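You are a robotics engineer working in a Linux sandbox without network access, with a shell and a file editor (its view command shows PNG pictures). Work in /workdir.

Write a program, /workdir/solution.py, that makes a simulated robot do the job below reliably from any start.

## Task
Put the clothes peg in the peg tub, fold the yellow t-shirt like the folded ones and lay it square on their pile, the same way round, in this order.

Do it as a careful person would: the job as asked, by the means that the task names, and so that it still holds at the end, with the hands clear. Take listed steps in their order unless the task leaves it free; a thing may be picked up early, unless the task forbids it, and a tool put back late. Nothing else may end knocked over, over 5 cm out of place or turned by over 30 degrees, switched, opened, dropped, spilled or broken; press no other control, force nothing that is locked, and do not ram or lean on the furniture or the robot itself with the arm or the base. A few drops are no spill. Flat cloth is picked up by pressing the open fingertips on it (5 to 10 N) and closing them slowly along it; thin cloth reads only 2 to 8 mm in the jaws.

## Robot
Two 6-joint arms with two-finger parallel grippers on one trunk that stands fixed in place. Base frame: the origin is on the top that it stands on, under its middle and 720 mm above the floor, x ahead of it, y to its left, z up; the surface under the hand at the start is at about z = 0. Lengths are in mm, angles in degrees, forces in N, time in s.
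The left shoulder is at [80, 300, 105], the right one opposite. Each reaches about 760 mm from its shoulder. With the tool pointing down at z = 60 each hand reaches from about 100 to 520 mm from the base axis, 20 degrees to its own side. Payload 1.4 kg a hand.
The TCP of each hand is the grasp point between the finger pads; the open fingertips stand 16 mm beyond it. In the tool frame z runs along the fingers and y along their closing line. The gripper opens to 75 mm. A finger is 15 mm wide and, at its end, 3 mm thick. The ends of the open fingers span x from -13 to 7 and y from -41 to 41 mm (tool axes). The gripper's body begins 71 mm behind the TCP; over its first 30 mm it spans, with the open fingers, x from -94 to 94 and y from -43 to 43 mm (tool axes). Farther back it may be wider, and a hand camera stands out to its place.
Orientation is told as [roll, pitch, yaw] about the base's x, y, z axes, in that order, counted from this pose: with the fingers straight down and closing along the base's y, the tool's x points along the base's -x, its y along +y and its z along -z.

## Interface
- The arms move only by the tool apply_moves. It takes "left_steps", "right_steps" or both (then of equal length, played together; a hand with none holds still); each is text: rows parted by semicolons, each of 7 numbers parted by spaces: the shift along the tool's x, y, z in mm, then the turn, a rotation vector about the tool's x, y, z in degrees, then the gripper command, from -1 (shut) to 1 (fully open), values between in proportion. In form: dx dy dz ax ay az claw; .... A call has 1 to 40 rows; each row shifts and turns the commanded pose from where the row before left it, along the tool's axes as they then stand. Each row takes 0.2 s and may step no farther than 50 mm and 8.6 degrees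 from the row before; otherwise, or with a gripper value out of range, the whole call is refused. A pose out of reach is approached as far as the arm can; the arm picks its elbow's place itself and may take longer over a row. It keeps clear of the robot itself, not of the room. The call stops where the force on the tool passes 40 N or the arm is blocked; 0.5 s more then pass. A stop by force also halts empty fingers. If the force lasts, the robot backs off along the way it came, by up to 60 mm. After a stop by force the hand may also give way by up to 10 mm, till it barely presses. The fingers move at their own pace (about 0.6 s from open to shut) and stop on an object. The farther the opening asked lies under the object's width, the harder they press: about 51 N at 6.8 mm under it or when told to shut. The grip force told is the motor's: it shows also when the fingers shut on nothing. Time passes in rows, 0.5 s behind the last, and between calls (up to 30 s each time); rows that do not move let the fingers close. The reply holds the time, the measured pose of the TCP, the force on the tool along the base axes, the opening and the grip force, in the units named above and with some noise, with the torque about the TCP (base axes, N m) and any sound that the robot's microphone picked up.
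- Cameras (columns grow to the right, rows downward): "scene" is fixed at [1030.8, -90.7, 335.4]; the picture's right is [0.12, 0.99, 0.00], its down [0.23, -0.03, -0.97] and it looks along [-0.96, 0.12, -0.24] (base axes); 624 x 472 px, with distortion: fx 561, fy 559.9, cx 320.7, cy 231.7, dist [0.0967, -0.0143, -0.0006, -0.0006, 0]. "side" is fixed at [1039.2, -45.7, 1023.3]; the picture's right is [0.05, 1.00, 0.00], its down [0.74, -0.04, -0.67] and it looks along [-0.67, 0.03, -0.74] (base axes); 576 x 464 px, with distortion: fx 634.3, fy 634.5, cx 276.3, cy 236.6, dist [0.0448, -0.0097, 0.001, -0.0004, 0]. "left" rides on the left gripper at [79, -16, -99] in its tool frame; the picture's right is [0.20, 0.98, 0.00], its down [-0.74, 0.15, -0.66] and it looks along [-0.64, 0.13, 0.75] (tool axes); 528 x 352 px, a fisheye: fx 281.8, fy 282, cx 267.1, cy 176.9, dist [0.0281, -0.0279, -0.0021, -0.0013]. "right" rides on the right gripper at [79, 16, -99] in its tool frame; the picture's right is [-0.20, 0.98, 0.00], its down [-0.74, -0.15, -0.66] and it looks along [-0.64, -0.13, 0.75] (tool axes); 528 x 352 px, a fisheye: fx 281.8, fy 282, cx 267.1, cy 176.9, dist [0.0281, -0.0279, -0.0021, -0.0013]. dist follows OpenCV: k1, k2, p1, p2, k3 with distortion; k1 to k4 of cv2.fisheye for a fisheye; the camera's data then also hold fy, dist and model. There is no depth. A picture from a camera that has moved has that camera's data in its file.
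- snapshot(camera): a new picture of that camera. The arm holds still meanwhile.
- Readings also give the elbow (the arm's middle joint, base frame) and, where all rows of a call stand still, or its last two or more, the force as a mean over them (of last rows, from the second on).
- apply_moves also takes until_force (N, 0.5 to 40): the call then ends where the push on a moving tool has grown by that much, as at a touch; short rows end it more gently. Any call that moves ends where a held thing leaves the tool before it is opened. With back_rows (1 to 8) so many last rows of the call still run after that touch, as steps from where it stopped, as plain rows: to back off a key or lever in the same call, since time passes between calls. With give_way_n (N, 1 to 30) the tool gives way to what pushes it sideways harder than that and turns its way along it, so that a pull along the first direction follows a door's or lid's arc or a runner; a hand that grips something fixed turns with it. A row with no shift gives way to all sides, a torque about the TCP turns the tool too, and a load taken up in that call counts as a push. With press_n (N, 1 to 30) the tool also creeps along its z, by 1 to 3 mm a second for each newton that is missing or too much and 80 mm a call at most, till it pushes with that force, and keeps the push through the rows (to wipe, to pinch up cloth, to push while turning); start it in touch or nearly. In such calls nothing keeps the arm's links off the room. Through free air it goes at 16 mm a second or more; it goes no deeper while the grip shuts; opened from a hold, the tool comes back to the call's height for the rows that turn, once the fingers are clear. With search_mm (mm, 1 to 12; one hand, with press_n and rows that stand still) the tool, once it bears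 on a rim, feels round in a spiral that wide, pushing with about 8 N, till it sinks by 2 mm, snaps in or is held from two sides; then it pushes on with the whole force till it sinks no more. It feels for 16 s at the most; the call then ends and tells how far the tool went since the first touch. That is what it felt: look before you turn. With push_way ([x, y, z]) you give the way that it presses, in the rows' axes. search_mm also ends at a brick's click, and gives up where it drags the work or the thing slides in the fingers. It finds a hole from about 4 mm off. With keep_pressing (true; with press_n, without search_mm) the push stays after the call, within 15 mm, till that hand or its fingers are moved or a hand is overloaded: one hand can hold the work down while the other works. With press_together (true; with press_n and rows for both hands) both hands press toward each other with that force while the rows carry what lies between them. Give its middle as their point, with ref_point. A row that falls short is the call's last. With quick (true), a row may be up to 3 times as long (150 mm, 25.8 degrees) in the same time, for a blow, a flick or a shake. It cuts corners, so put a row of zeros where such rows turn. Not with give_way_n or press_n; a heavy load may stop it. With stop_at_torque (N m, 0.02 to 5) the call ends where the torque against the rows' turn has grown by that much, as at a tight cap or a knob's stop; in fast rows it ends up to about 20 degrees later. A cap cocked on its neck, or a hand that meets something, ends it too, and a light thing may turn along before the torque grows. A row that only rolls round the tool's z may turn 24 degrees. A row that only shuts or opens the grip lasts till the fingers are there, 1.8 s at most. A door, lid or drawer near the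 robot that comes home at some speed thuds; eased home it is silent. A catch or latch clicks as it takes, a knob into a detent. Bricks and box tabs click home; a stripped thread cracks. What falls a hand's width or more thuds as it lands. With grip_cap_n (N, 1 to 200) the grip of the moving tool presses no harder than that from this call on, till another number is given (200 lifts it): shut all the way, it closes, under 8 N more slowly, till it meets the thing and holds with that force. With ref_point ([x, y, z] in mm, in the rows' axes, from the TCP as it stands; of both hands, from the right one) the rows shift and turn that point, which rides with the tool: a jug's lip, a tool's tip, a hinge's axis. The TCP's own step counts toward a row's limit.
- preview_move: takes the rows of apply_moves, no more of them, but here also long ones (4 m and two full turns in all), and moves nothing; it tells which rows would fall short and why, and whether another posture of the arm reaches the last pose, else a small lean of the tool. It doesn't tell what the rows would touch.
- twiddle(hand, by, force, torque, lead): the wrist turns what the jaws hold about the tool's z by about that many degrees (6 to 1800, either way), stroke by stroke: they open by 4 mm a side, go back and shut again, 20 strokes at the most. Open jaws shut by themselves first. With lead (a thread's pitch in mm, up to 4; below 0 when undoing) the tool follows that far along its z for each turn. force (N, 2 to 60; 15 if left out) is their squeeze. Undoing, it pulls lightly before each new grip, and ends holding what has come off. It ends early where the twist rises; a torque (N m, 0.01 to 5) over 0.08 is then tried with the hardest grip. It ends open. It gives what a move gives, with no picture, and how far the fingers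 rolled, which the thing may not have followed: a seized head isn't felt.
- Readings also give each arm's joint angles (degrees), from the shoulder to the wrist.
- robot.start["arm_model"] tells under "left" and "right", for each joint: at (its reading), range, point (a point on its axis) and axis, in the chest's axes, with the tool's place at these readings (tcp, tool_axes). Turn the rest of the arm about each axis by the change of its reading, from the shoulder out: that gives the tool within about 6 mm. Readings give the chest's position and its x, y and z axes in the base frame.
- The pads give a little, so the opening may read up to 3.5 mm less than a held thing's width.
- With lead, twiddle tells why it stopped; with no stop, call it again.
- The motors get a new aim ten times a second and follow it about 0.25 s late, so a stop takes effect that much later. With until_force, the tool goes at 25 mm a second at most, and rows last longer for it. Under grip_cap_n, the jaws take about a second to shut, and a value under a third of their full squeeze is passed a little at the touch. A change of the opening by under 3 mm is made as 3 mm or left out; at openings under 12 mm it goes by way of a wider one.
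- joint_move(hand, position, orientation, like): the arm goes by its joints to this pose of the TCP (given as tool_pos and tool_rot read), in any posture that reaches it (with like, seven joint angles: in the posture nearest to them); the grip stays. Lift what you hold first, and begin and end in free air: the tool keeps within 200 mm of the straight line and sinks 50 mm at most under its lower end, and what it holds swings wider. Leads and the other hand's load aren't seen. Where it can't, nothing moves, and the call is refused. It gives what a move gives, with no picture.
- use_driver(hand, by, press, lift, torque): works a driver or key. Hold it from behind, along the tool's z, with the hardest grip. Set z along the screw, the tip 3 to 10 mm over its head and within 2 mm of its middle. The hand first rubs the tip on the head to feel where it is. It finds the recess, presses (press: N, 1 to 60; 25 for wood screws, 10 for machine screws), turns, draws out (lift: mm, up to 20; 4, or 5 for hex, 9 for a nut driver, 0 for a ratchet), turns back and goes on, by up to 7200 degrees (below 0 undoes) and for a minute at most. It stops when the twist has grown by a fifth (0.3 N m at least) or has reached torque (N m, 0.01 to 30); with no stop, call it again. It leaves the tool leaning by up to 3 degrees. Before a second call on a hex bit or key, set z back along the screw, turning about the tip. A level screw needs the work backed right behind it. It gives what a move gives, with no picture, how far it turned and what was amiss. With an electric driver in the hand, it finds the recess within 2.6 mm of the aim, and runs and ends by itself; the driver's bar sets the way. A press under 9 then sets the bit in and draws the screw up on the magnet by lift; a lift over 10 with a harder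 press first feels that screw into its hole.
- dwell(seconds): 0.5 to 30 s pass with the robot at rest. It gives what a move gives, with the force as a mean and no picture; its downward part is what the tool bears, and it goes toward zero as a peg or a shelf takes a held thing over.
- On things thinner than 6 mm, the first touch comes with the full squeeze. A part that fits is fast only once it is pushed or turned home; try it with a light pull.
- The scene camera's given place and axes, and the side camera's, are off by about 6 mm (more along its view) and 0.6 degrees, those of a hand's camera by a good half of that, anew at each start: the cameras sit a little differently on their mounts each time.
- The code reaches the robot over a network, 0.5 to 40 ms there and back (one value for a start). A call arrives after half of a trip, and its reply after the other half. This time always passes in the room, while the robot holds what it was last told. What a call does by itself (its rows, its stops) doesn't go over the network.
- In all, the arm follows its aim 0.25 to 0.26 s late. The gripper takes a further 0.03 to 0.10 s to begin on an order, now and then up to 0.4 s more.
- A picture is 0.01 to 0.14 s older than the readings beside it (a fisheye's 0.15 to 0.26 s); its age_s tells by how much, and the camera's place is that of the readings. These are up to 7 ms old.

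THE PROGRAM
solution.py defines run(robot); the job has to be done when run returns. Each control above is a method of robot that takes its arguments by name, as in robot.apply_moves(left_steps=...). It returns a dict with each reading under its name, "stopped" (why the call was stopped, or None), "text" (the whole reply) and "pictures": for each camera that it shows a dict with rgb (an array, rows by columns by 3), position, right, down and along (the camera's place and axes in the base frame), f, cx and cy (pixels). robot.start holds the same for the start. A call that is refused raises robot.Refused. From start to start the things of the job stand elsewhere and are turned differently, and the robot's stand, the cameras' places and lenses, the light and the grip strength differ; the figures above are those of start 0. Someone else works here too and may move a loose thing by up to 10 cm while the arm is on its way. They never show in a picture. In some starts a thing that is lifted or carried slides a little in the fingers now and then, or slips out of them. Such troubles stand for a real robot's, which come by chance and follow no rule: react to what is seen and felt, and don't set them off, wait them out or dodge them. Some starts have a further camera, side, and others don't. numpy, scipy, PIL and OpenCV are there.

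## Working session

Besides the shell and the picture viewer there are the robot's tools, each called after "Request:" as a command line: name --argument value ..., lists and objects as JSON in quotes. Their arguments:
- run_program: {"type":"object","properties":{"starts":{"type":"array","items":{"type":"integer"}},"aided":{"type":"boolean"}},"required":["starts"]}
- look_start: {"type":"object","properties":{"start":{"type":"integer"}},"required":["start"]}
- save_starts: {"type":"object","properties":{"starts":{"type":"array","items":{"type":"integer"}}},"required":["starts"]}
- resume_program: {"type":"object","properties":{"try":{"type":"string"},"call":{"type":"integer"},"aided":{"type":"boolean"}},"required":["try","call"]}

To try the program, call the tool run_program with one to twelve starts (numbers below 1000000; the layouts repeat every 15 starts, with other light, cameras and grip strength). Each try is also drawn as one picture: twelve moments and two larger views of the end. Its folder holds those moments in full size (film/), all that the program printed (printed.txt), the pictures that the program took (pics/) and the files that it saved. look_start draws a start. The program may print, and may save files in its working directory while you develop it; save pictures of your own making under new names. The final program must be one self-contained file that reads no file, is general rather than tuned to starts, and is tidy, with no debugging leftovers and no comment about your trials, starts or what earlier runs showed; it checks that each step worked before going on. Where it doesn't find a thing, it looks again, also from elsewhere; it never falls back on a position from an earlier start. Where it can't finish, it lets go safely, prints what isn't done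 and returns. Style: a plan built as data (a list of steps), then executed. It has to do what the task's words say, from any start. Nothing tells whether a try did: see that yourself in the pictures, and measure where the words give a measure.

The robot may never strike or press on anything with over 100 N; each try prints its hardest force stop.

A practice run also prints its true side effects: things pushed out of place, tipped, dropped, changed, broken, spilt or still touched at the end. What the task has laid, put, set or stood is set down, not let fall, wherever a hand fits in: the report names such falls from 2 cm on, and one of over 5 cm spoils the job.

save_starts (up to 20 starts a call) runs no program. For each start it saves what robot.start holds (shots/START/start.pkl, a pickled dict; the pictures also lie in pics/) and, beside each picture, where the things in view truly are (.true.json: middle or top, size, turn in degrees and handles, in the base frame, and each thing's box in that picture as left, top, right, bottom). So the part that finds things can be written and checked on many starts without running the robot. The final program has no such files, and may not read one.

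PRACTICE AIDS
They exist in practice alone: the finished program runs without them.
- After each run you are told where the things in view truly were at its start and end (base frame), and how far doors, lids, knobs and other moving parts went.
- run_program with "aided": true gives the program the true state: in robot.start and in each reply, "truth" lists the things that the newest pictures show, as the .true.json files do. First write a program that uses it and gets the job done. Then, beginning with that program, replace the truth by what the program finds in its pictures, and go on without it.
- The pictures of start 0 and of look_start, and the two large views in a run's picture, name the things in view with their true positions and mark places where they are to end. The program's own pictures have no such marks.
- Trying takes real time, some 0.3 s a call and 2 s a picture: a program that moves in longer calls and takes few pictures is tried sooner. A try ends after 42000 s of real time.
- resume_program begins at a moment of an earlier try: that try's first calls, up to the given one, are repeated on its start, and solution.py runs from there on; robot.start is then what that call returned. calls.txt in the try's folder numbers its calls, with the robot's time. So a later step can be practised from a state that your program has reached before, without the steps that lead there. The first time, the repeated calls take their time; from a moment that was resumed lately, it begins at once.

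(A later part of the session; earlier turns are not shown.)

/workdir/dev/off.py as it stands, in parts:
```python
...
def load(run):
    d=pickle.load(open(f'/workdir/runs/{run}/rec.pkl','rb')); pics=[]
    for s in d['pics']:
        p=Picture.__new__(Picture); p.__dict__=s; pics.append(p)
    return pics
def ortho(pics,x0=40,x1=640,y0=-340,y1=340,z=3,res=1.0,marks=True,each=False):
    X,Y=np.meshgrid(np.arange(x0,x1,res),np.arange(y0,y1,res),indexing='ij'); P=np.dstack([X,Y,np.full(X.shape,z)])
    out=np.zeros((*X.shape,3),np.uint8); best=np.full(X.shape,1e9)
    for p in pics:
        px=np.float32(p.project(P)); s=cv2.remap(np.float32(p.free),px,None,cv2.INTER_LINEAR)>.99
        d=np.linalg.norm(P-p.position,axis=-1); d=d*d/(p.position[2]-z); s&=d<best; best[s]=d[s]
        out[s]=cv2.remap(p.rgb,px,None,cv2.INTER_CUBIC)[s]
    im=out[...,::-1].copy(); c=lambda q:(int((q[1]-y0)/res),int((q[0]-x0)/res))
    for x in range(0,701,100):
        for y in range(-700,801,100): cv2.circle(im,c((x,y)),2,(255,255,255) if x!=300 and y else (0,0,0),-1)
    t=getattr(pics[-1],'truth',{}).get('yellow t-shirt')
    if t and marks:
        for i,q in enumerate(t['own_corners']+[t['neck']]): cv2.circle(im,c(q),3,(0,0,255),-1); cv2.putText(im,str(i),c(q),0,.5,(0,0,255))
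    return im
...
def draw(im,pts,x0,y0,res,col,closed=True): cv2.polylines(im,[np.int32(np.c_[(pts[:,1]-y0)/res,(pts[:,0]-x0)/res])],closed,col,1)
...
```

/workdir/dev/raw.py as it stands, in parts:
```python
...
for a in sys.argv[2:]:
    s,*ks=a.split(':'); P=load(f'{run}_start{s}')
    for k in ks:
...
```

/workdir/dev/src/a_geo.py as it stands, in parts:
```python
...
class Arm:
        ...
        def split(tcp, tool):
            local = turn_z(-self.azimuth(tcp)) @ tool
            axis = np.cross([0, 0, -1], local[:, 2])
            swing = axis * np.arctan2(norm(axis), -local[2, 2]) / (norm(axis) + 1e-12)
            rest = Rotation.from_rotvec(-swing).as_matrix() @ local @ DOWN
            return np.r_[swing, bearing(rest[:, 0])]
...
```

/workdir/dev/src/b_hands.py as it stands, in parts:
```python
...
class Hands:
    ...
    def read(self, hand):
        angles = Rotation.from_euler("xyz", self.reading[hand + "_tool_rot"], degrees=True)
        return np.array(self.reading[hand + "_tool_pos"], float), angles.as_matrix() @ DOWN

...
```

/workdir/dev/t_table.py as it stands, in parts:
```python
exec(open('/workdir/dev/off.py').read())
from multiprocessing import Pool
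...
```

View /workdir/view/a.png

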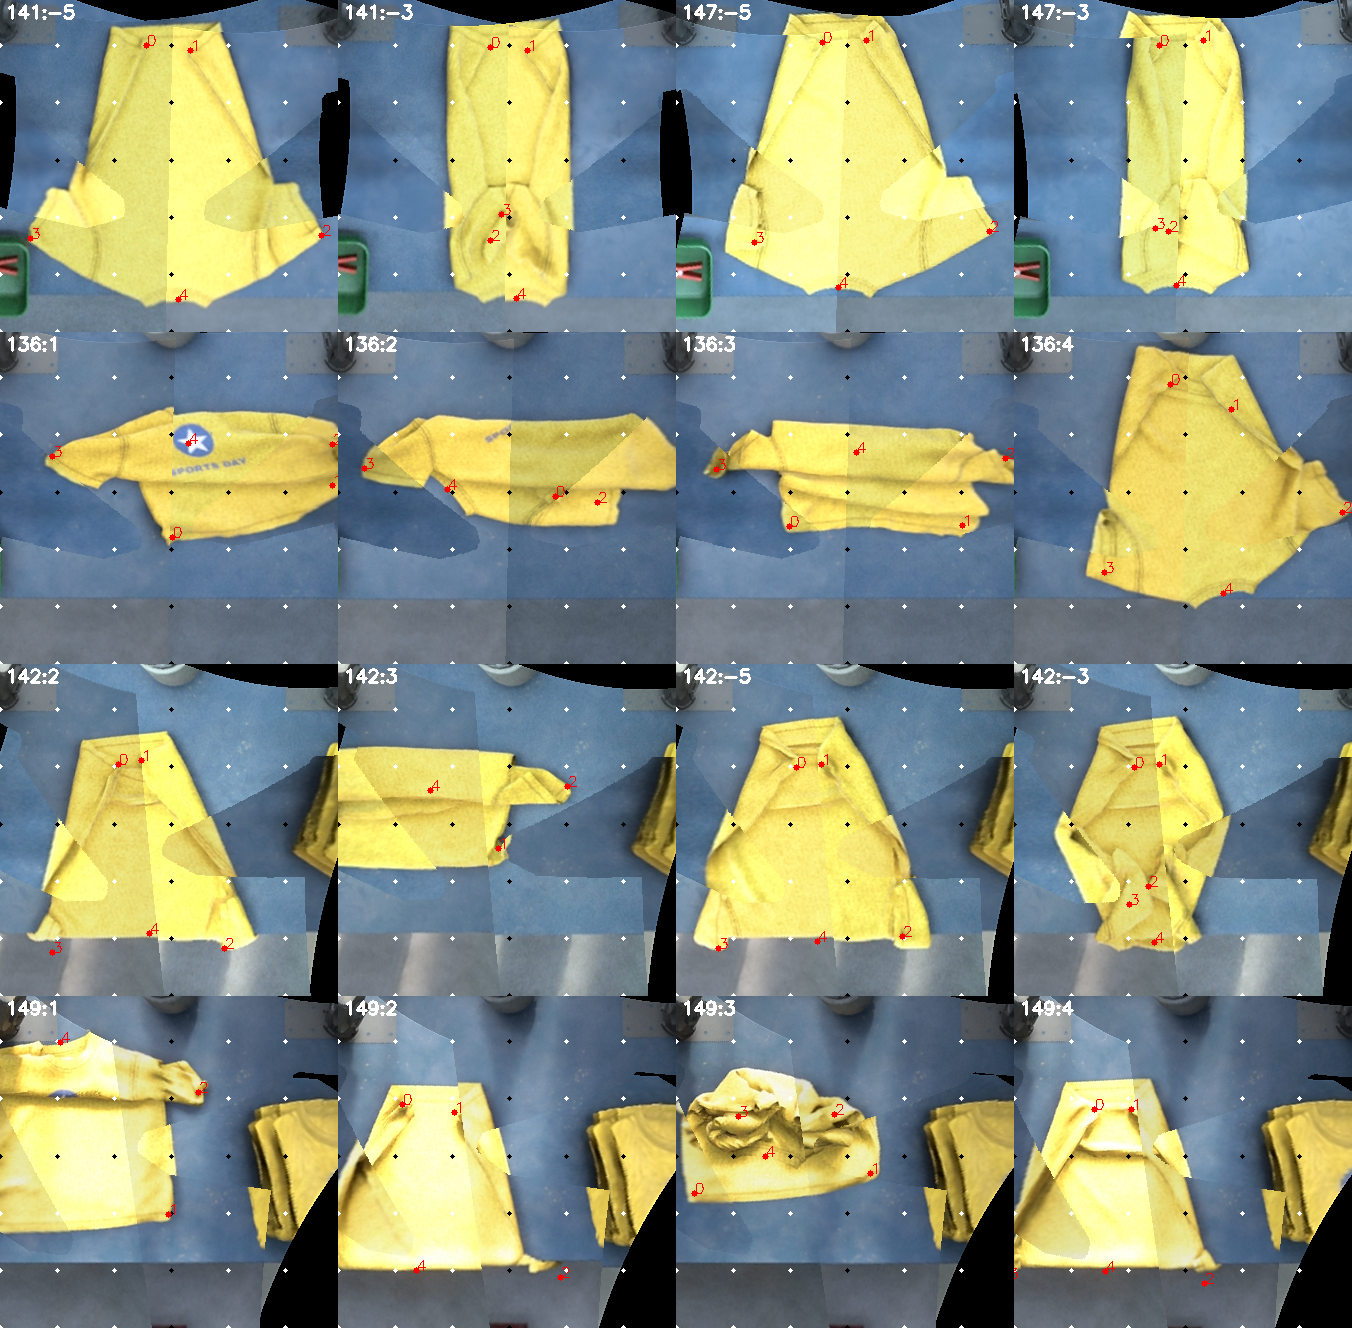

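```bash
cd /workdir; cat > dev/packs.py <<'E'
# packs.py run start:idx ... : ortho of single pictures about a point; env Z, W (half window), C
exec(open('/workdir/dev/off.py').read())
run=sys.argv[1]; ims=[]; C=int(os.environ.get('C',4)); W=int(os.environ.get('W',165)); R=float(os.environ.get('R',0.95))
for a in sys.argv[2:]:
    s,*ks=a.split(':'); P=load(f'{run}_start{s}')
    for k in ks:
        p=P[int(k)]; t=p.truth['yellow t-shirt']; c=np.mean(t['corners'],0); x0,y0=c[0]-W,c[1]-W
        im=ortho([p],x0,x0+2*W-.01,y0,y0+2*W-.01,z=c[2]+float(os.environ.get('Z',8)),res=R)
        g=np.float32(im); m=np.percentile(g[...,2],90); im=np.uint8(np.clip(255*(g/m*0.93)**1.8,0,255)); draw(im,np.array(t['corners']),x0,y0,R,(0,0,255))
        cv2.putText(im,f'{s}:{k}',(5,18),0,.6,(255,255,255),2); ims.append(im)
while len(ims)%C: ims.append(ims[0]*0)
cv2.imwrite('/workdir/view/a.png',np.vstack([np.hstack(ims[i:i+C]) for i in range(0,len(ims),C)]))
E
python3 dev/packs.py 048 135:-6 137:-6 138:-6 139:-6 140:-6 141:-6 144:-6 147:-6; sed -n '/== fold_in_half/,/== lay_on/p' runs/048_start141/log.txt | cut -c1-230
```

```text
== fold_in_half
[134 1299s 163+2.0] overlook |l [338,184,328] h94 t62 lv-38 F[-2,-1,-1] op75.1 |r [335,-198,334] h-96 t61 lv38 F[2,-1,2] op75.1 T [[103,-34,10],[108,31,14],[441,-33,5],[396,-14,28],[542,12,2]]
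[137 1303s 165+1.8] nip |l [490,96,75]e[0,0,-6] h-2 t16 lv-10 F[14,-4,4] op47.0 |r [492,-92,85]e[2,3,4] h2 t17 lv11 F[13,4,4] op47.0
[138 1303s 165+0.7] nip |l [490,96,41]e[0,0,-3] h-2 t16 lv-10 F[2,-1,2] op47.0 |r [489,-94,40]e[-1,2,-4] h2 t16 lv11 F[6,2,1] op47.0
[139 1312s 166+0.8] nip |l [490,97,22]e[0,1,1] h-2 t17 lv-11 F[5,-2,2] op47.0 |r [491,-94,22]e[1,1,1] h3 t17 lv11 F[-10,-3,-2] op47.0
[140 1369s 168+1.7] nip |l [488,80,3]e[-2,6,3] h-2 t15 lv-10 F[-4,3,6] op4.1 |r [489,-86,5]e[-1,-11,5] h2 t16 lv9 F[-1,-2,8] op3.8
[141 1406s 169+1.5] fold_in_half |l [573,84,43]e[-1,-2,5] h-20 t41 lv-13 F[1,-1,1] op3.8 |r [571,-90,39]e[-2,1,0] h19 t40 lv13 F[8,4,0] op3.8
[143 1502s 173+4.0] fold_in_half |l [229,90,26]e[2,0,2] h-146 t36 lv31 F[-2,-1,3] op3.8 |r [228,-88,26]e[1,1,2] h146 t37 lv-32 F[1,1,3] op3.8
[145 1557s 176+2.5] fold_in_half |l [268,149,149]e[1,-1,-1] h-110 t18 lv14 F[-2,3,-5] op21.9 |r [267,-150,149]e[0,-2,-1] h110 t18 lv-15 F[-3,-2,-3] op21.9
== lay_on_pile
```

View /workdir/view/a.png

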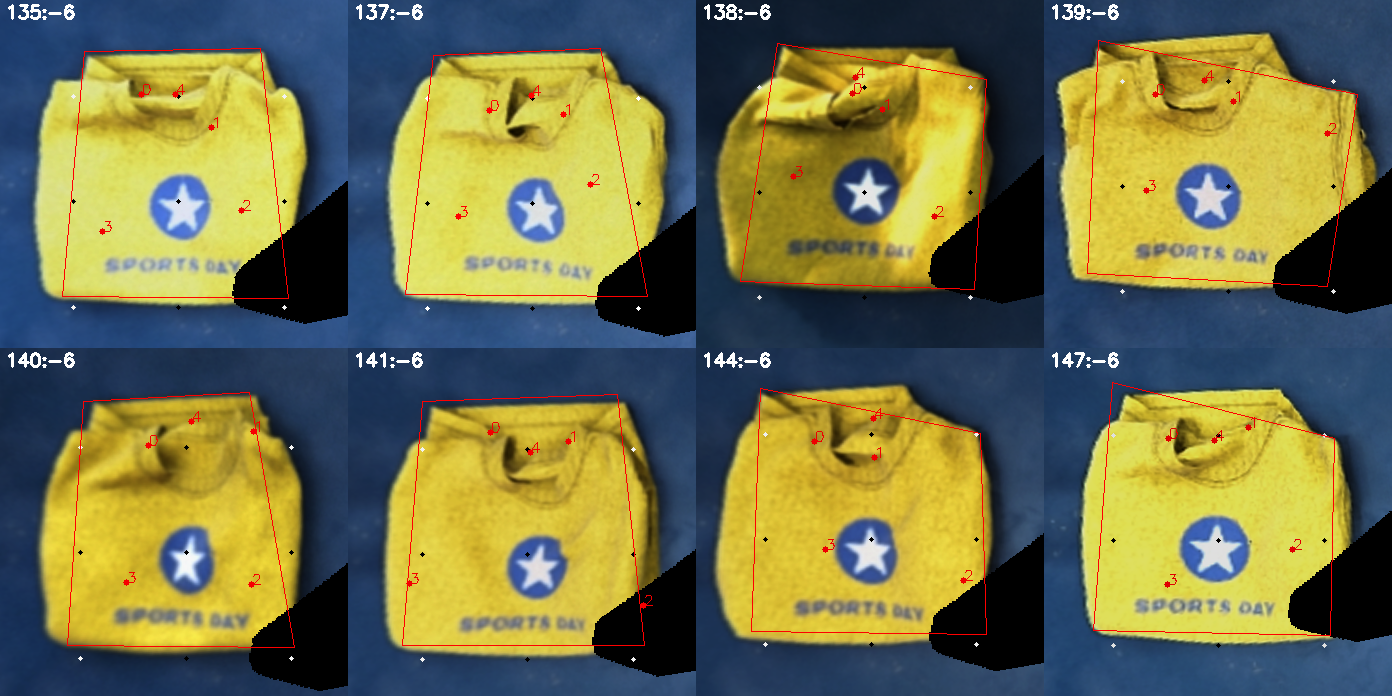

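```bash
cd /workdir; ls; wc -l dev/src/*.py; cat dev/mk.py; cat dev/x1.py
```

```text
dev
pics
runs
shots
solution.py
start0
view
  301 dev/src/a_geo.py
  211 dev/src/b_hands.py
  124 dev/src/c_calib.py
  176 dev/src/d_vision.py
  144 dev/src/e_shirt.py
  293 dev/src/f_job.py
  218 dev/src/g_spread.py
   79 dev/src/h_fold.py
   52 dev/src/i_pile.py
 1598 total
# usage: mk.py exp.py[,more.py] "step1 step2 ..." [run_dir_name step_name]
import sys,glob,base64,zlib
src=''.join(open(f).read() for f in sorted(glob.glob('/workdir/dev/src/*.py')))
src+=open('/workdir/dev/dbg.py').read()+open('/workdir/dev/harness.py').read()
for f in sys.argv[1].split(','): src+=open('/workdir/dev/'+f).read()
if len(sys.argv)>3:
    f=sorted(glob.glob(f'/workdir/runs/{sys.argv[3]}/state_*_{sys.argv[4]}.pkl'))[-1]
    src+=f"\nRESUME={base64.b64encode(zlib.compress(open(f,'rb').read())).decode()!r}\n"
    print('resume',sys.argv[3],'call',int(f.split('state_')[1].split('_')[0]))
src+=f"\ndef run(robot): play(robot,[{','.join(sys.argv[2].split())}])\n"
open('/workdir/solution.py','w').write(src)
compile(src,'s','exec')

SNAP=('fold_in_half','lay_on_pile','turn_in')
LAY=np.array([(222,584),(256,515),(237,533),(198,532),(244,624),(213,570),(315,529),(285,341),(264,559),(301,643),(177,630),(290,500),(208,552),(345,590),(323,239)])
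def layout(): return int(np.linalg.norm(LAY-np.array(next(t for n,t in THINGS.items() if n.startswith('folded'))['centre'][:2]),axis=1).argmin())
_nl=next_lay; NL=[0]; MAXL=4
def next_lay(job,c,laid,k):
    h=c.hem(); NL[0]+=1; say('fit',laid,'face',c.face,'hem',h and (I(h.middle),round(h.heading),round(h.size[1])))
    if NL[0]>MAXL: raise SystemError('enough')
    if laid=='ends': save_state(job,'ends')
    return _nl(job,c,laid,k)
_rec=Robot.recover
def recover(job,t): say('RECOVER',t); _rec(job,t)
Robot.recover=recover
_fp=find_pack
def find_pack(job):
    c,p=_fp(job); o=p.outside(c.rim); say('pack',I(p.middle),round(p.heading),I(p.size),'out',I([o.min(),o.max()]),'badge',c.badge is not None and I(p.local(c.badge))); return c,p
def look(job):
    spot=at_height(job.pile.middle,job.pile.top)
    for off in ((0,0),(90,-150)): job.view('left',spot,330,off,opening=OPEN)
    job.overlook(); snap(job.hands)
    t=THINGS['yellow t-shirt']; say('end',{k:v for k,v in t.items() if k not in('box','name')})
_st=stretch
def stretch(job,*a):
    s=_st(job,*a); say('span',round(s)); return s
_lp=lay_on_pile
def lay_on_pile(job):
    v=[(55,130),(90,130),(35,200)][layout()%3]; say('variant',v); _lp(job,*v)
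```

```bash
cd /workdir; cat dev/src/a_geo.py dev/src/b_hands.py
```

```text
"""Put the clothes peg in its tub, then fold the yellow t-shirt and lay it on the pile."""
import re
from dataclasses import dataclass, replace
from itertools import permutations

import cv2
import numpy as np
from scipy import ndimage, optimize
from scipy.spatial import cKDTree
from scipy.spatial.transform import Rotation

HANDS = ("left", "right")
DOWN = np.diag([-1.0, 1.0, -1.0])  # tool axes with the fingers down, closing along y
TIP = np.array([-3.0, 0.0, 16.0])  # middle of the fingertips in the tool frame
OPEN, SHUT = 75.0, 11.0
BEHIND = -70.0  # the elbows stay ahead of this
MARGIN = 3.0  # degrees that the joints keep from their limits


class Trouble(Exception):
    """A step did not work."""


# ---------------------------------------------------------------- geometry

def unit(degrees):
    return np.array([np.cos(np.radians(degrees)), np.sin(np.radians(degrees))])


def bearing(v):
    return float(np.degrees(np.arctan2(v[1], v[0])))


def wrap(degrees, period=360.0):
    return (degrees + period / 2) % period - period / 2


def norm(v):
    return float(np.linalg.norm(v))


def turn(axis, degrees):
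    return Rotation.from_rotvec(np.radians(degrees) * np.asarray(axis, float)).as_matrix()


def turn_z(degrees):
    return turn([0, 0, 1], degrees)


def rotation_vector(matrix):
    return Rotation.from_matrix(matrix).as_rotvec()


def cross_matrix(v):
    return np.cross(np.eye(3), np.asarray(v)[..., None, :])


def at_height(xy, z):
    return np.array([xy[0], xy[1], z], float)


def tool_axes(heading, tilt=0.0, lean=0.0, roll=0.0):
    """Jaws that close across `heading`, their fingers swung toward it by `tilt` and to its left by `lean`."""
    angles = np.stack(np.broadcast_arrays(heading, -np.asarray(tilt), lean), -1)
    return Rotation.from_euler("ZYX", angles, degrees=True).as_matrix() @ DOWN @ turn_z(roll)


def dip(tool, opening):
    """How far the lowest corner of the fingertips lies under their middle."""
    return 7 * abs(tool[2, 0]) + (opening / 2 + 2) * abs(tool[2, 1])


def swung(tool, toward, degrees):
    """The tool with its fingers swung toward a bearing."""
    return turn(at_height(unit(toward - 90), 0), degrees) @ tool


@dataclass
class Box:
    """A rectangle on a level; its first size runs along its heading."""
    middle: np.ndarray
    heading: float
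    size: np.ndarray
    top: float = 0.0

    @property
    def axes(self):
        return np.array([unit(self.heading), unit(self.heading + 90)])

    def point(self, along, across):
        return self.middle + np.stack(np.broadcast_arrays(along, across), -1) @ self.axes

    def local(self, xy):
        return (np.asarray(xy)[..., :2] - self.middle) @ self.axes.T

    def corners(self, grow=0.0):
        return self.point(*(np.array([[-1, -1], [1, -1], [1, 1], [-1, 1]]) * (self.size / 2 + grow)).T)

    def outside(self, xy):
        """How far points lie outside; below zero they are inside."""
        beyond = np.abs(self.local(xy)) - self.size / 2
        return np.linalg.norm(np.maximum(beyond, 0), axis=-1) + np.minimum(beyond.max(-1), 0)

    def facing(self, heading, period=90):
        """The same rectangle, with the heading nearest to the given one."""
        turned = heading + wrap(self.heading - heading, period)
        swapped = round((turned - self.heading) / 90) % 2
        return replace(self, heading=turned, size=self.size[::-1] if swapped else self.size)

    @classmethod
    def round(cls, points, top=0.0):
        """The smallest rectangle round some points, headed along its longer side."""
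        middle, size, heading = cv2.minAreaRect(np.float32(points))
        box = cls(np.array(middle), heading, np.array(size), top)
        return box.facing(heading + 90 * (size[1] > size[0]))


class Picture:
    """A picture with its camera's place, axes and lens."""

    def __init__(self, data):
        self.rgb = np.asarray(data["rgb"])
        self.position = np.array(data["position"], float)
        self.axes = np.array([data["right"], data["down"], data["along"]], float)
        self.focal = np.array([data["f"], data.get("fy", data["f"])])
        self.centre = np.array([data["cx"], data["cy"]])
        self.dist = np.r_[data.get("dist", []), np.zeros(5)][:4]

    def correct(self, error):
        self.position = self.position + error[:3]
        self.axes = self.axes @ Rotation.from_rotvec(error[3:]).as_matrix().T

    def stretch(self, angle):
        return 1 + np.polyval(np.r_[self.dist[::-1], 0], angle * angle)

    def project(self, points):
        d = (np.asarray(points, float) - self.position) @ self.axes.T
        radius = np.hypot(d[..., 0], d[..., 1]) + 1e-9
        angle = np.arctan2(radius, d[..., 2])
        pixels = d[..., :2] * (angle * self.stretch(angle) / radius)[..., None] * self.focal + self.centre
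        pixels[angle > 1.08] = -100
        return pixels

    def rays(self, pixels):
        xy = (np.asarray(pixels, float) - self.centre) / self.focal
        radius = angle = np.linalg.norm(xy, axis=-1) + 1e-9
        for _ in range(8):
            angle = radius / self.stretch(angle)
        local = np.concatenate([xy * (np.sin(angle) / radius)[..., None], np.cos(angle)[..., None]], -1)
        return local @ self.axes

    def on_level(self, pixels, z):
        rays = self.rays(pixels)
        return (self.position + rays * ((z - self.position[2]) / rays[..., 2:]))[..., :2]


# ---------------------------------------------------------------- the arms

class Arm:
    """Kinematics of one arm, and the error between its readings and its true pose."""

    # Spread of the errors: joint zeros, joint sag, base shift and lean, camera mount.
    SPREAD = np.r_[0.01, 0.012, 0.015, 0.04, 0.04, 0.04, 0.0015, 0.001, 0.005, 0.008,
                   4.0, 2.5, 4.0, 0.007, 0.015, 4.0, 4.0, 4.0, 0.004, 0.004, 0.004]
    STIFFNESS = 1000 * np.array([100, 100, 100, 28, 15, 15])  # N mm per radian
    USUAL = np.r_[0, 0.005, 0, 0.012, 0, 0, 0.002, 0.0004, 0.009, 0.02, 0, 0, 0, 0, -0.012, np.zeros(6)]

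    def __init__(self, model, chest):
        used = [i for i, axis in enumerate(model["axis"]) if norm(axis) > 0.5]
        self.used = used
        self.at = np.array(model["at"])[used]
        self.range = np.array(model["range"])[used]
        self.points = np.array(model["point"])[used] + chest
        self.axes = np.array([np.array(model["axis"][i]) / norm(model["axis"][i]) for i in used])
        self.tcp = np.array(model["tcp"]) + chest
        self.tool = Rotation.from_matrix(np.array(model["tool_axes"]).T).as_matrix()
        self.base = self.points[0, :2]
        self.sign = np.sign(self.axes[0, 2])
        shoulder, elbow, wrist, swivel, roll = self.points[1:]
        centre = roll + self.axes[5] * ((swivel - roll) @ self.axes[5])
        self.shoulder = np.array([norm(shoulder[:2] - self.base), shoulder[2]])
        self.links = norm(elbow - shoulder), norm(wrist - elbow), norm(centre - wrist)
        self.crook = np.degrees(np.arccos((wrist - elbow)[2] / self.links[1])) - self.at[1] - self.at[2]
        self.hand = self.tool.T @ (self.tcp - centre)
        self.roll_sign = np.sign(self.axes[5] @ self.tool[:, 2])
        self.errors = self.USUAL.copy()
        self.shut = False  # a shut gripper may come nearer to the arm's own column
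        # The maker's setting cancels the errors' shift, though not their turn, in the middle of the working space.
        self.cancelled = np.zeros((6, len(self.SPREAD)))
        middle = at_height(self.base + [300, 0], 60)
        usual = self.error_basis(self.inverse(middle, DOWN)[0], middle, False)
        self.cancelled[[0, 2]] = usual[[0, 2]]
        self.cancelled[:, 10:13] = 0

    def azimuth(self, xy):
        return bearing(np.asarray(xy)[:2] - self.base)

    def radius(self, xy):
        return norm(np.asarray(xy)[:2] - self.base)

    def forward(self, joints):
        """TCP, tool axes, joint points and joint axes at these readings."""
        rotation, shift, points, axes = np.eye(3), np.zeros(3), [], []
        for point, axis, angle in zip(self.points, self.axes, np.asarray(joints) - self.at):
            points.append(rotation @ point + shift)
            axes.append(rotation @ axis)
            step = turn(axis, angle)
            shift = rotation @ (point - step @ point) + shift
            rotation = rotation @ step
        return rotation @ self.tcp + shift, rotation @ self.tool, np.array(points), np.array(axes)

    def inverse(self, tcp, tool):
        """Joint readings for poses, and by how many degrees they keep in range, and the arm off the wall and itself."""
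        centre = tcp - tool @ self.hand - at_height(self.base, 0)
        azimuth = np.arctan2(centre[..., 1], centre[..., 0])
        cos, sin = np.cos(azimuth)[..., None], np.sin(azimuth)[..., None]
        out, left, up = tool[..., 0, :] * cos + tool[..., 1, :] * sin, tool[..., 1, :] * cos - tool[..., 0, :] * sin, tool[..., 2, :]
        pitch = np.arctan2(out[..., 2], up[..., 2]) % (2 * np.pi)
        level = out * np.cos(pitch)[..., None] - up * np.sin(pitch)[..., None]
        roll = np.arctan2(-level[..., 1], level[..., 0])
        upper, fore, wrist = self.links
        reach = np.hypot(centre[..., 0], centre[..., 1]) - wrist * np.sin(pitch) - self.shoulder[0]
        rise = centre[..., 2] - wrist * np.cos(pitch) - self.shoulder[1]
        cosine = (reach ** 2 + rise ** 2 - upper ** 2 - fore ** 2) / (2 * upper * fore)
        bend = np.arccos(np.clip(cosine, -1, 1))
        lift = np.arctan2(reach, rise) - np.arctan2(fore * np.sin(bend), upper + fore * np.cos(bend))
        elbow = self.base[0] + (self.shoulder[0] + upper * np.sin(lift)) * np.cos(azimuth)
        joints = np.stack([self.sign * azimuth, lift, bend, pitch - lift - bend,
                           -self.sign * np.arcsin(np.clip(left[..., 2], -1, 1)), self.sign * roll], -1)
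        joints = np.degrees(joints) + [0, 0, -self.crook, self.crook, 90, 0]
        margin = np.minimum(joints - self.range[:, 0], self.range[:, 1] - joints).min(-1)
        body = np.linalg.norm((tcp - 62 * tool[..., 2])[..., :2] - self.base, axis=-1)
        return joints, np.min([margin, 200 * (0.995 - cosine), (elbow - BEHIND) / 4, 115 - np.degrees(abs(azimuth)),
                               (np.hypot(centre[..., 0], centre[..., 1]) - 45) / 4, (body - (116 if self.shut else 153)) / 4], 0)

    def yielding(self, joints, point, force):
        """How far the soft joints let a point on the tool shift and turn under a force."""
        _, _, points, axes = self.forward(joints)
        shifts = np.cross(axes, point - points)
        angles = shifts @ force / self.STIFFNESS
        return np.r_[angles @ shifts, angles @ axes]

    def error_basis(self, joints, point, camera):
        """How each error shifts and turns a point that rides on the tool."""
        tcp, tool, points, axes = self.forward(joints)
        by_joint = np.vstack([np.cross(axes, point - points).T, axes.T])
        parts = [(points[1] + points[2]) / 2, (points[2] + points[3]) / 2, *points[3:], tcp - 90 * tool[:, 2]]
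        weights = np.array([10, 7, 3.5, 3.5, 3.5, 6]) / 1000
        torques = [sum(w * np.cross(part - points[j], [0, 0, -1]) @ axes[j]
                       for w, part, link in zip(weights, parts, (1, 2, 2, 3, 4, 5)) if link >= j)
                   for j in range(1, 5)]
        by_base = np.block([[np.eye(3), -cross_matrix(point - at_height(self.base, 0))], [np.zeros((3, 3)), np.eye(3)]])
        by_mount = np.kron(np.eye(2), tool) * camera
        by_sag = by_joint[:, 1:5] * (np.array(torques) - [5, 5, 0.5, 0])
        return np.hstack([by_joint, by_sag, by_base[:, :5], by_mount]) - self.cancelled

    def error(self, joints, point, camera=False):
        return self.error_basis(joints, point, camera) @ self.errors

    def true_pose(self, tcp, tool):
        error = self.error(self.inverse(tcp, tool)[0], tcp)
        return tcp + error[:3], Rotation.from_rotvec(error[3:]).as_matrix() @ tool

    def read_pose(self, tcp, tool):
        """What the readings show when the tool truly has this pose."""
        pose = tcp, tool
        for _ in range(2):
            error = self.error(self.inverse(*pose)[0], pose[0])
            pose = tcp - error[:3], Rotation.from_rotvec(-error[3:]).as_matrix() @ tool
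        return pose

    def within_reach(self, tcp, tool):
        """The pose, rolled, leaned and if need be shifted outward or inward no more than the joints ask for."""
        roll = self.inverse(tcp, tool)[0][5]
        tool = tool @ turn_z(self.roll_sign * (np.clip(roll, *(self.range[5] + [MARGIN + 1, -MARGIN - 1])) - roll))
        if self.inverse(tcp, tool)[1] > MARGIN:
            return tcp, tool
        outward = at_height(unit(self.azimuth(tcp)), 0)
        leans = np.r_[-60:61:2.0]
        tools = Rotation.from_rotvec(np.radians(leans)[:, None] * np.cross(outward, [0, 0, 1])).as_matrix() @ tool
        for shifts in np.zeros(1), np.r_[-150:250:5.0]:
            places = tcp + shifts[:, None, None] * outward
            margins = self.inverse(places, np.broadcast_to(tools, (len(shifts), *tools.shape)))[1]
            cost = np.abs(leans) + 5 * np.abs(shifts)[:, None] + 1000 * np.maximum(MARGIN - margins, 0)
            if margins.max() > MARGIN:
                break
        shift, lean = np.unravel_index(cost.argmin(), cost.shape)
        return places[shift, 0], tools[lean]

    def blend(self, start, end, share):
        """A pose part of the way along a straight line, turned as the wrist can follow."""
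        def split(tcp, tool):
            local = turn_z(-self.azimuth(tcp)) @ tool
            axis = np.cross([0, 0, -1], local[:, 2])
            swing = axis * np.arctan2(norm(axis), -local[2, 2]) / (norm(axis) + 1e-12)
            rest = Rotation.from_rotvec(-swing).as_matrix() @ local @ DOWN
            return np.r_[swing, bearing(rest[:, 0])]
        tcp = start[0] + (end[0] - start[0]) * share
        mix = split(*start) * (1 - share) + split(*end) * share
        tool = turn_z(self.azimuth(tcp)) @ Rotation.from_rotvec(mix[:3]).as_matrix() @ turn_z(mix[3]) @ DOWN
        return self.within_reach(tcp, tool)


@dataclass
class Way:
    """A waypoint: where the fingertips and the tool's axes truly are to be, or else joint readings."""
    tip: object = None
    tool: object = None
    opening: float = None
    joints: object = None
    press: float = 0.0  # N, downward
    rows: int = 1


def way(xy, z, heading, tilt=0.0, lean=0.0, roll=0.0, **more):
    return Way(at_height(xy, z), tool_axes(heading, tilt, lean, roll), **more)


def split_rows(rows, parts):
    """The same motion, with each row cut into so many equal parts."""
    return np.array([np.r_[Rotation.from_rotvec(-row[3:] * k / n, degrees=True).apply(row[:3]), row[3:]] / n
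                     for row, n in zip(rows, parts) for k in range(n)])


class Hands:
    """Moves both hands through waypoints and takes pictures with their cameras."""

    def __init__(self, robot):
        self.robot = robot
        self.reading = dict(robot.start)
        chest = np.array(robot.start["chest position"])
        self.arms = {h: Arm(robot.start["arm_model"][h], chest) for h in HANDS}
        self.command = {h: self.read(h) for h in HANDS}
        self.settled = {h: 1 for h in HANDS}
        self.mounts = {h: self.mount(h, Picture(robot.start["pictures"][h])) for h in HANDS}
        self.lag = {h: np.zeros(6) for h in HANDS}
        self.aperture = {h: OPEN for h in HANDS}

    def read(self, hand):
        angles = Rotation.from_euler("xyz", self.reading[hand + "_tool_rot"], degrees=True)
        return np.array(self.reading[hand + "_tool_pos"], float), angles.as_matrix() @ DOWN

    def mount(self, hand, picture):
        """The camera's place and axes in the tool frame."""
        tcp, tool = self.read(hand)
        return (picture.position - tcp) @ tool, picture.axes @ tool

    def joints(self, hand):
        return np.array(self.reading[hand + "_joint angles"])[self.arms[hand].used]

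    def pose(self, hand):
        return self.arms[hand].true_pose(*self.read(hand))

    def tip(self, hand):
        tcp, tool = self.pose(hand)
        return tcp + tool @ TIP

    def heading(self, hand):
        """The heading of the closing line, counted from the arm's azimuth so as not to wrap."""
        tcp, tool = self.pose(hand)
        azimuth = self.arms[hand].azimuth(tcp)
        return azimuth + wrap(bearing(tool[:, 1]) - 90 - azimuth)

    def opening(self, hand):
        return self.reading[hand + "_opening"]

    def shifted(self, hand, shift, **more):
        """A waypoint beside the hand's present place."""
        return Way(self.tip(hand) + shift, self.pose(hand)[1], **more)

    def aloft(self, hand, xy, z, heading, **more):
        """A waypoint with the fingers swung outward as far as suits the height."""
        swing = np.interp(z, [40, 220, 400, 480, 600], [0, 28, 62, 80, 95])
        return Way(at_height(xy, z), swung(tool_axes(heading), self.arms[hand].azimuth(xy), swing), **more)

    def target(self, hand, way, fine):
        """The pose to command for a waypoint."""
        arm = self.arms[hand]
        if way.joints is not None:
            return arm.forward(way.joints)[:2]
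        tip, tool = way.tip, way.tool
        tcp, leaned = arm.within_reach(tip - tool @ TIP, tool)
        tcp, tool = arm.read_pose(tcp + (tool - leaned) @ TIP, leaned)
        extra = self.lag[hand] * fine
        if way.press:
            joints = arm.inverse(tcp, tool)[0]
            give = arm.yielding(joints, tip, [0, 0, -way.press])
            extra = extra + np.r_[give[:3] + np.cross(give[3:], tcp - tip), give[3:]]
        return arm.within_reach(tcp + extra[:3], Rotation.from_rotvec(extra[3:]).as_matrix() @ tool)

    def stretch(self, hand, start, end, way, count):
        """The rows that lead from one pose to the next."""
        arm = self.arms[hand]
        first, last = arm.inverse(*start)[0], arm.inverse(*end)[0]
        poses = [arm.blend(start, end, share) if way.joints is None else arm.forward(first + (last - first) * share)
                 for share in np.arange(1, count) / count]
        poses = [start, *poses, end]
        return np.array([np.r_[a[1].T @ (b[0] - a[0]), np.degrees(rotation_vector(a[1].T @ b[1]))]
                         for a, b in zip(poses, poses[1:])])

    def move(self, ways, speed=230.0, rest=0, fine=False, touching=False, **options):
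        """Plays the waypoints of one or both hands together; tells whether they got through.

        With `fine` the hands also make up for the lag that their last free move left."""
        for _ in range(4):
            rows, marks = self.rows(ways, speed, fine, options.get("quick"))
            for hand in ways:
                rows[hand] += [[0.0] * 6 + [self.aperture[hand]]] * rest
            ended = self.play(rows, options)
            for hand in ways:
                self.take_stock(hand, ended is None, fine or touching, touching)
            if ended is None:
                return True
            done = int(np.searchsorted(marks, ended, "right"))
            if self.reading["stopped"] or done == len(marks):
                return not self.reading["stopped"]
            ways = {hand: listed[done:] for hand, listed in ways.items()}
        return False

    def rows(self, ways, speed, fine, quick):
        """Each hand's rows for the waypoints, and the number of the row that ends each waypoint."""
        limits = (148.0, 25.5) if quick else (49.5, 8.5)
        rows, counts = {h: [] for h in ways}, []
        for together in zip(*ways.values()):
            ends, count = {}, max(way.rows for way in together)
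            for hand, way in zip(ways, together):
                ends[hand] = self.command[hand]
                self.arms[hand].shut = max(self.aperture[hand], way.opening or 0) < SHUT
                if way.tip is not None or way.joints is not None:
                    ends[hand] = self.target(hand, way, fine)
                count = max(count, int(np.ceil(norm(ends[hand][0] - self.command[hand][0]) / (speed * 0.2))))
            for _ in range(3):
                steps = {h: self.stretch(h, self.command[h], ends[h], way, count) for h, way in zip(ways, together)}
                excess = np.max([np.linalg.norm(s.reshape(-1, 2, 3), axis=2) / limits for s in steps.values()], (0, 2))
                if excess.max() <= 1:
                    break
                count = max(count + 1, int(np.ceil(excess.sum())))
            steps = {h: split_rows(s, np.maximum(np.int32(np.ceil(excess)), 1)) for h, s in steps.items()}
            count = max(map(len, steps.values()))
            counts.append(count)
            for hand, way in zip(ways, together):
                before = self.aperture[hand]
                self.aperture[hand] = before if way.opening is None else way.opening
                openings = np.linspace(before, self.aperture[hand], count + 1)[1:]
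                rows[hand] += np.c_[steps[hand], openings if way.rows > 1 else [openings[-1]] * count].tolist()
                self.command[hand], self.arms[hand].shut = ends[hand], False
        return rows, np.cumsum(counts)

    def play(self, rows, options):
        """Sends the rows; gives the number of the row that ended them early, if one did."""
        for first in range(0, max(map(len, rows.values())), 40):
            steps = {hand + "_steps": "; ".join(
                " ".join(f"{v:.3f}" for v in [*row[:6], -1 if row[6] < SHUT else 2 * row[6] / OPEN - 1])
                for row in listed[first:first + 40]) for hand, listed in rows.items()}
            self.reading = self.robot.apply_moves(**steps, **options)
            short = re.search(r"out of reach.*?rows? (\d+)", self.reading["text"])
            if short or self.reading["stopped"]:
                return first + (int(short[1]) if short else 0)
        return None

    def take_stock(self, hand, through, biased, touching):
        """Keeps track of the commanded pose, which the robot doesn't tell, and of the hand's lag behind it."""
        tcp, tool = self.read(hand)
        if not through:
            self.command[hand], self.settled[hand], self.lag[hand] = (tcp, tool), 1, np.zeros(6)
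            return
        command_tcp, command_tool = self.command[hand]
        lag = np.r_[command_tcp - tcp, rotation_vector(command_tool @ tool.T)]
        if not biased:
            self.settled[hand] += 1
            drift = lag / self.settled[hand]
            self.command[hand] = command_tcp - drift[:3], Rotation.from_rotvec(-drift[3:]).as_matrix() @ command_tool
            lag = lag - drift
        if not touching:
            self.lag[hand] = lag

    def vantage(self, hand, spot, height, table, offset=(0.0, 0.0)):
        """Joint readings that put the camera over a spot, with the spot clear of the fingers in its picture."""
        arm, (position, axes) = self.arms[hand], self.mounts[hand]
        eye = at_height(spot[:2] + np.asarray(offset), spot[2] + height)
        gaze = (spot - eye) / norm(spot - eye)
        aim = [0, -0.3, 1] if self.opening(hand) > 50 else [-0.55, -0.25, 1]
        tool = Rotation.align_vectors([gaze], [aim @ axes])[0]
        tools = (Rotation.from_rotvec(np.radians(np.r_[0:360:6])[:, None] * gaze) * tool).as_matrix()
        tcps = eye - tools @ position
        joints, margin = arm.inverse(tcps, tools)
        wrists = tcps - tools @ arm.hand
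        to_wall = np.min([table.size[1] / 2 - table.local(points)[:, 1] for points in (tcps, wrists)], 0)
        cost = np.abs(joints - self.joints(hand)).max(1) + 50 * np.maximum(MARGIN + 5 - margin, 0) + 5 * np.maximum(150 - to_wall, 0)
        best = cost.argmin()
        return arm.inverse(*arm.within_reach(tcps[best], tools[best]))[0]

    def picture(self, hand):
        """A picture of a hand's camera, with the camera where it truly is."""
        picture = Picture(self.robot.snapshot(camera=hand)["pictures"][hand])
        picture.joints, picture.hand = self.joints(hand), hand
        picture.correct(self.arms[hand].error(picture.joints, picture.position, camera=True))
        picture.free = clear_of_fingers(picture, *self.pose(hand), self.opening(hand))
        return picture


def clear_of_fingers(picture, tcp, tool, opening):
    """The pixels that the camera's own gripper doesn't hide."""
    finger = np.array([[8, 0, 16], [-13, 0, 16], [8, 4, 16], [-13, 4, 16], [9, 22, -66], [-30, -4, -58], [-30, 22, -66]])
    parts = [(finger + [0, opening / 2, 0]) * [1, side, 1] for side in (1, -1)]
    hidden = np.zeros(picture.rgb.shape[:2], np.uint8)
    for part in parts:
        pixels = picture.project(tcp + part @ tool.T)
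        cv2.fillConvexPoly(hidden, cv2.convexHull(np.int32(pixels[pixels[:, 0] > -50])), 1)
    height, width = hidden.shape
    hidden[int(0.83 * height):, int(0.15 * width):int(0.85 * width)] = 1
    return cv2.dilate(hidden, cv2.getStructuringElement(cv2.MORPH_ELLIPSE, (17, 17))) == 0
```

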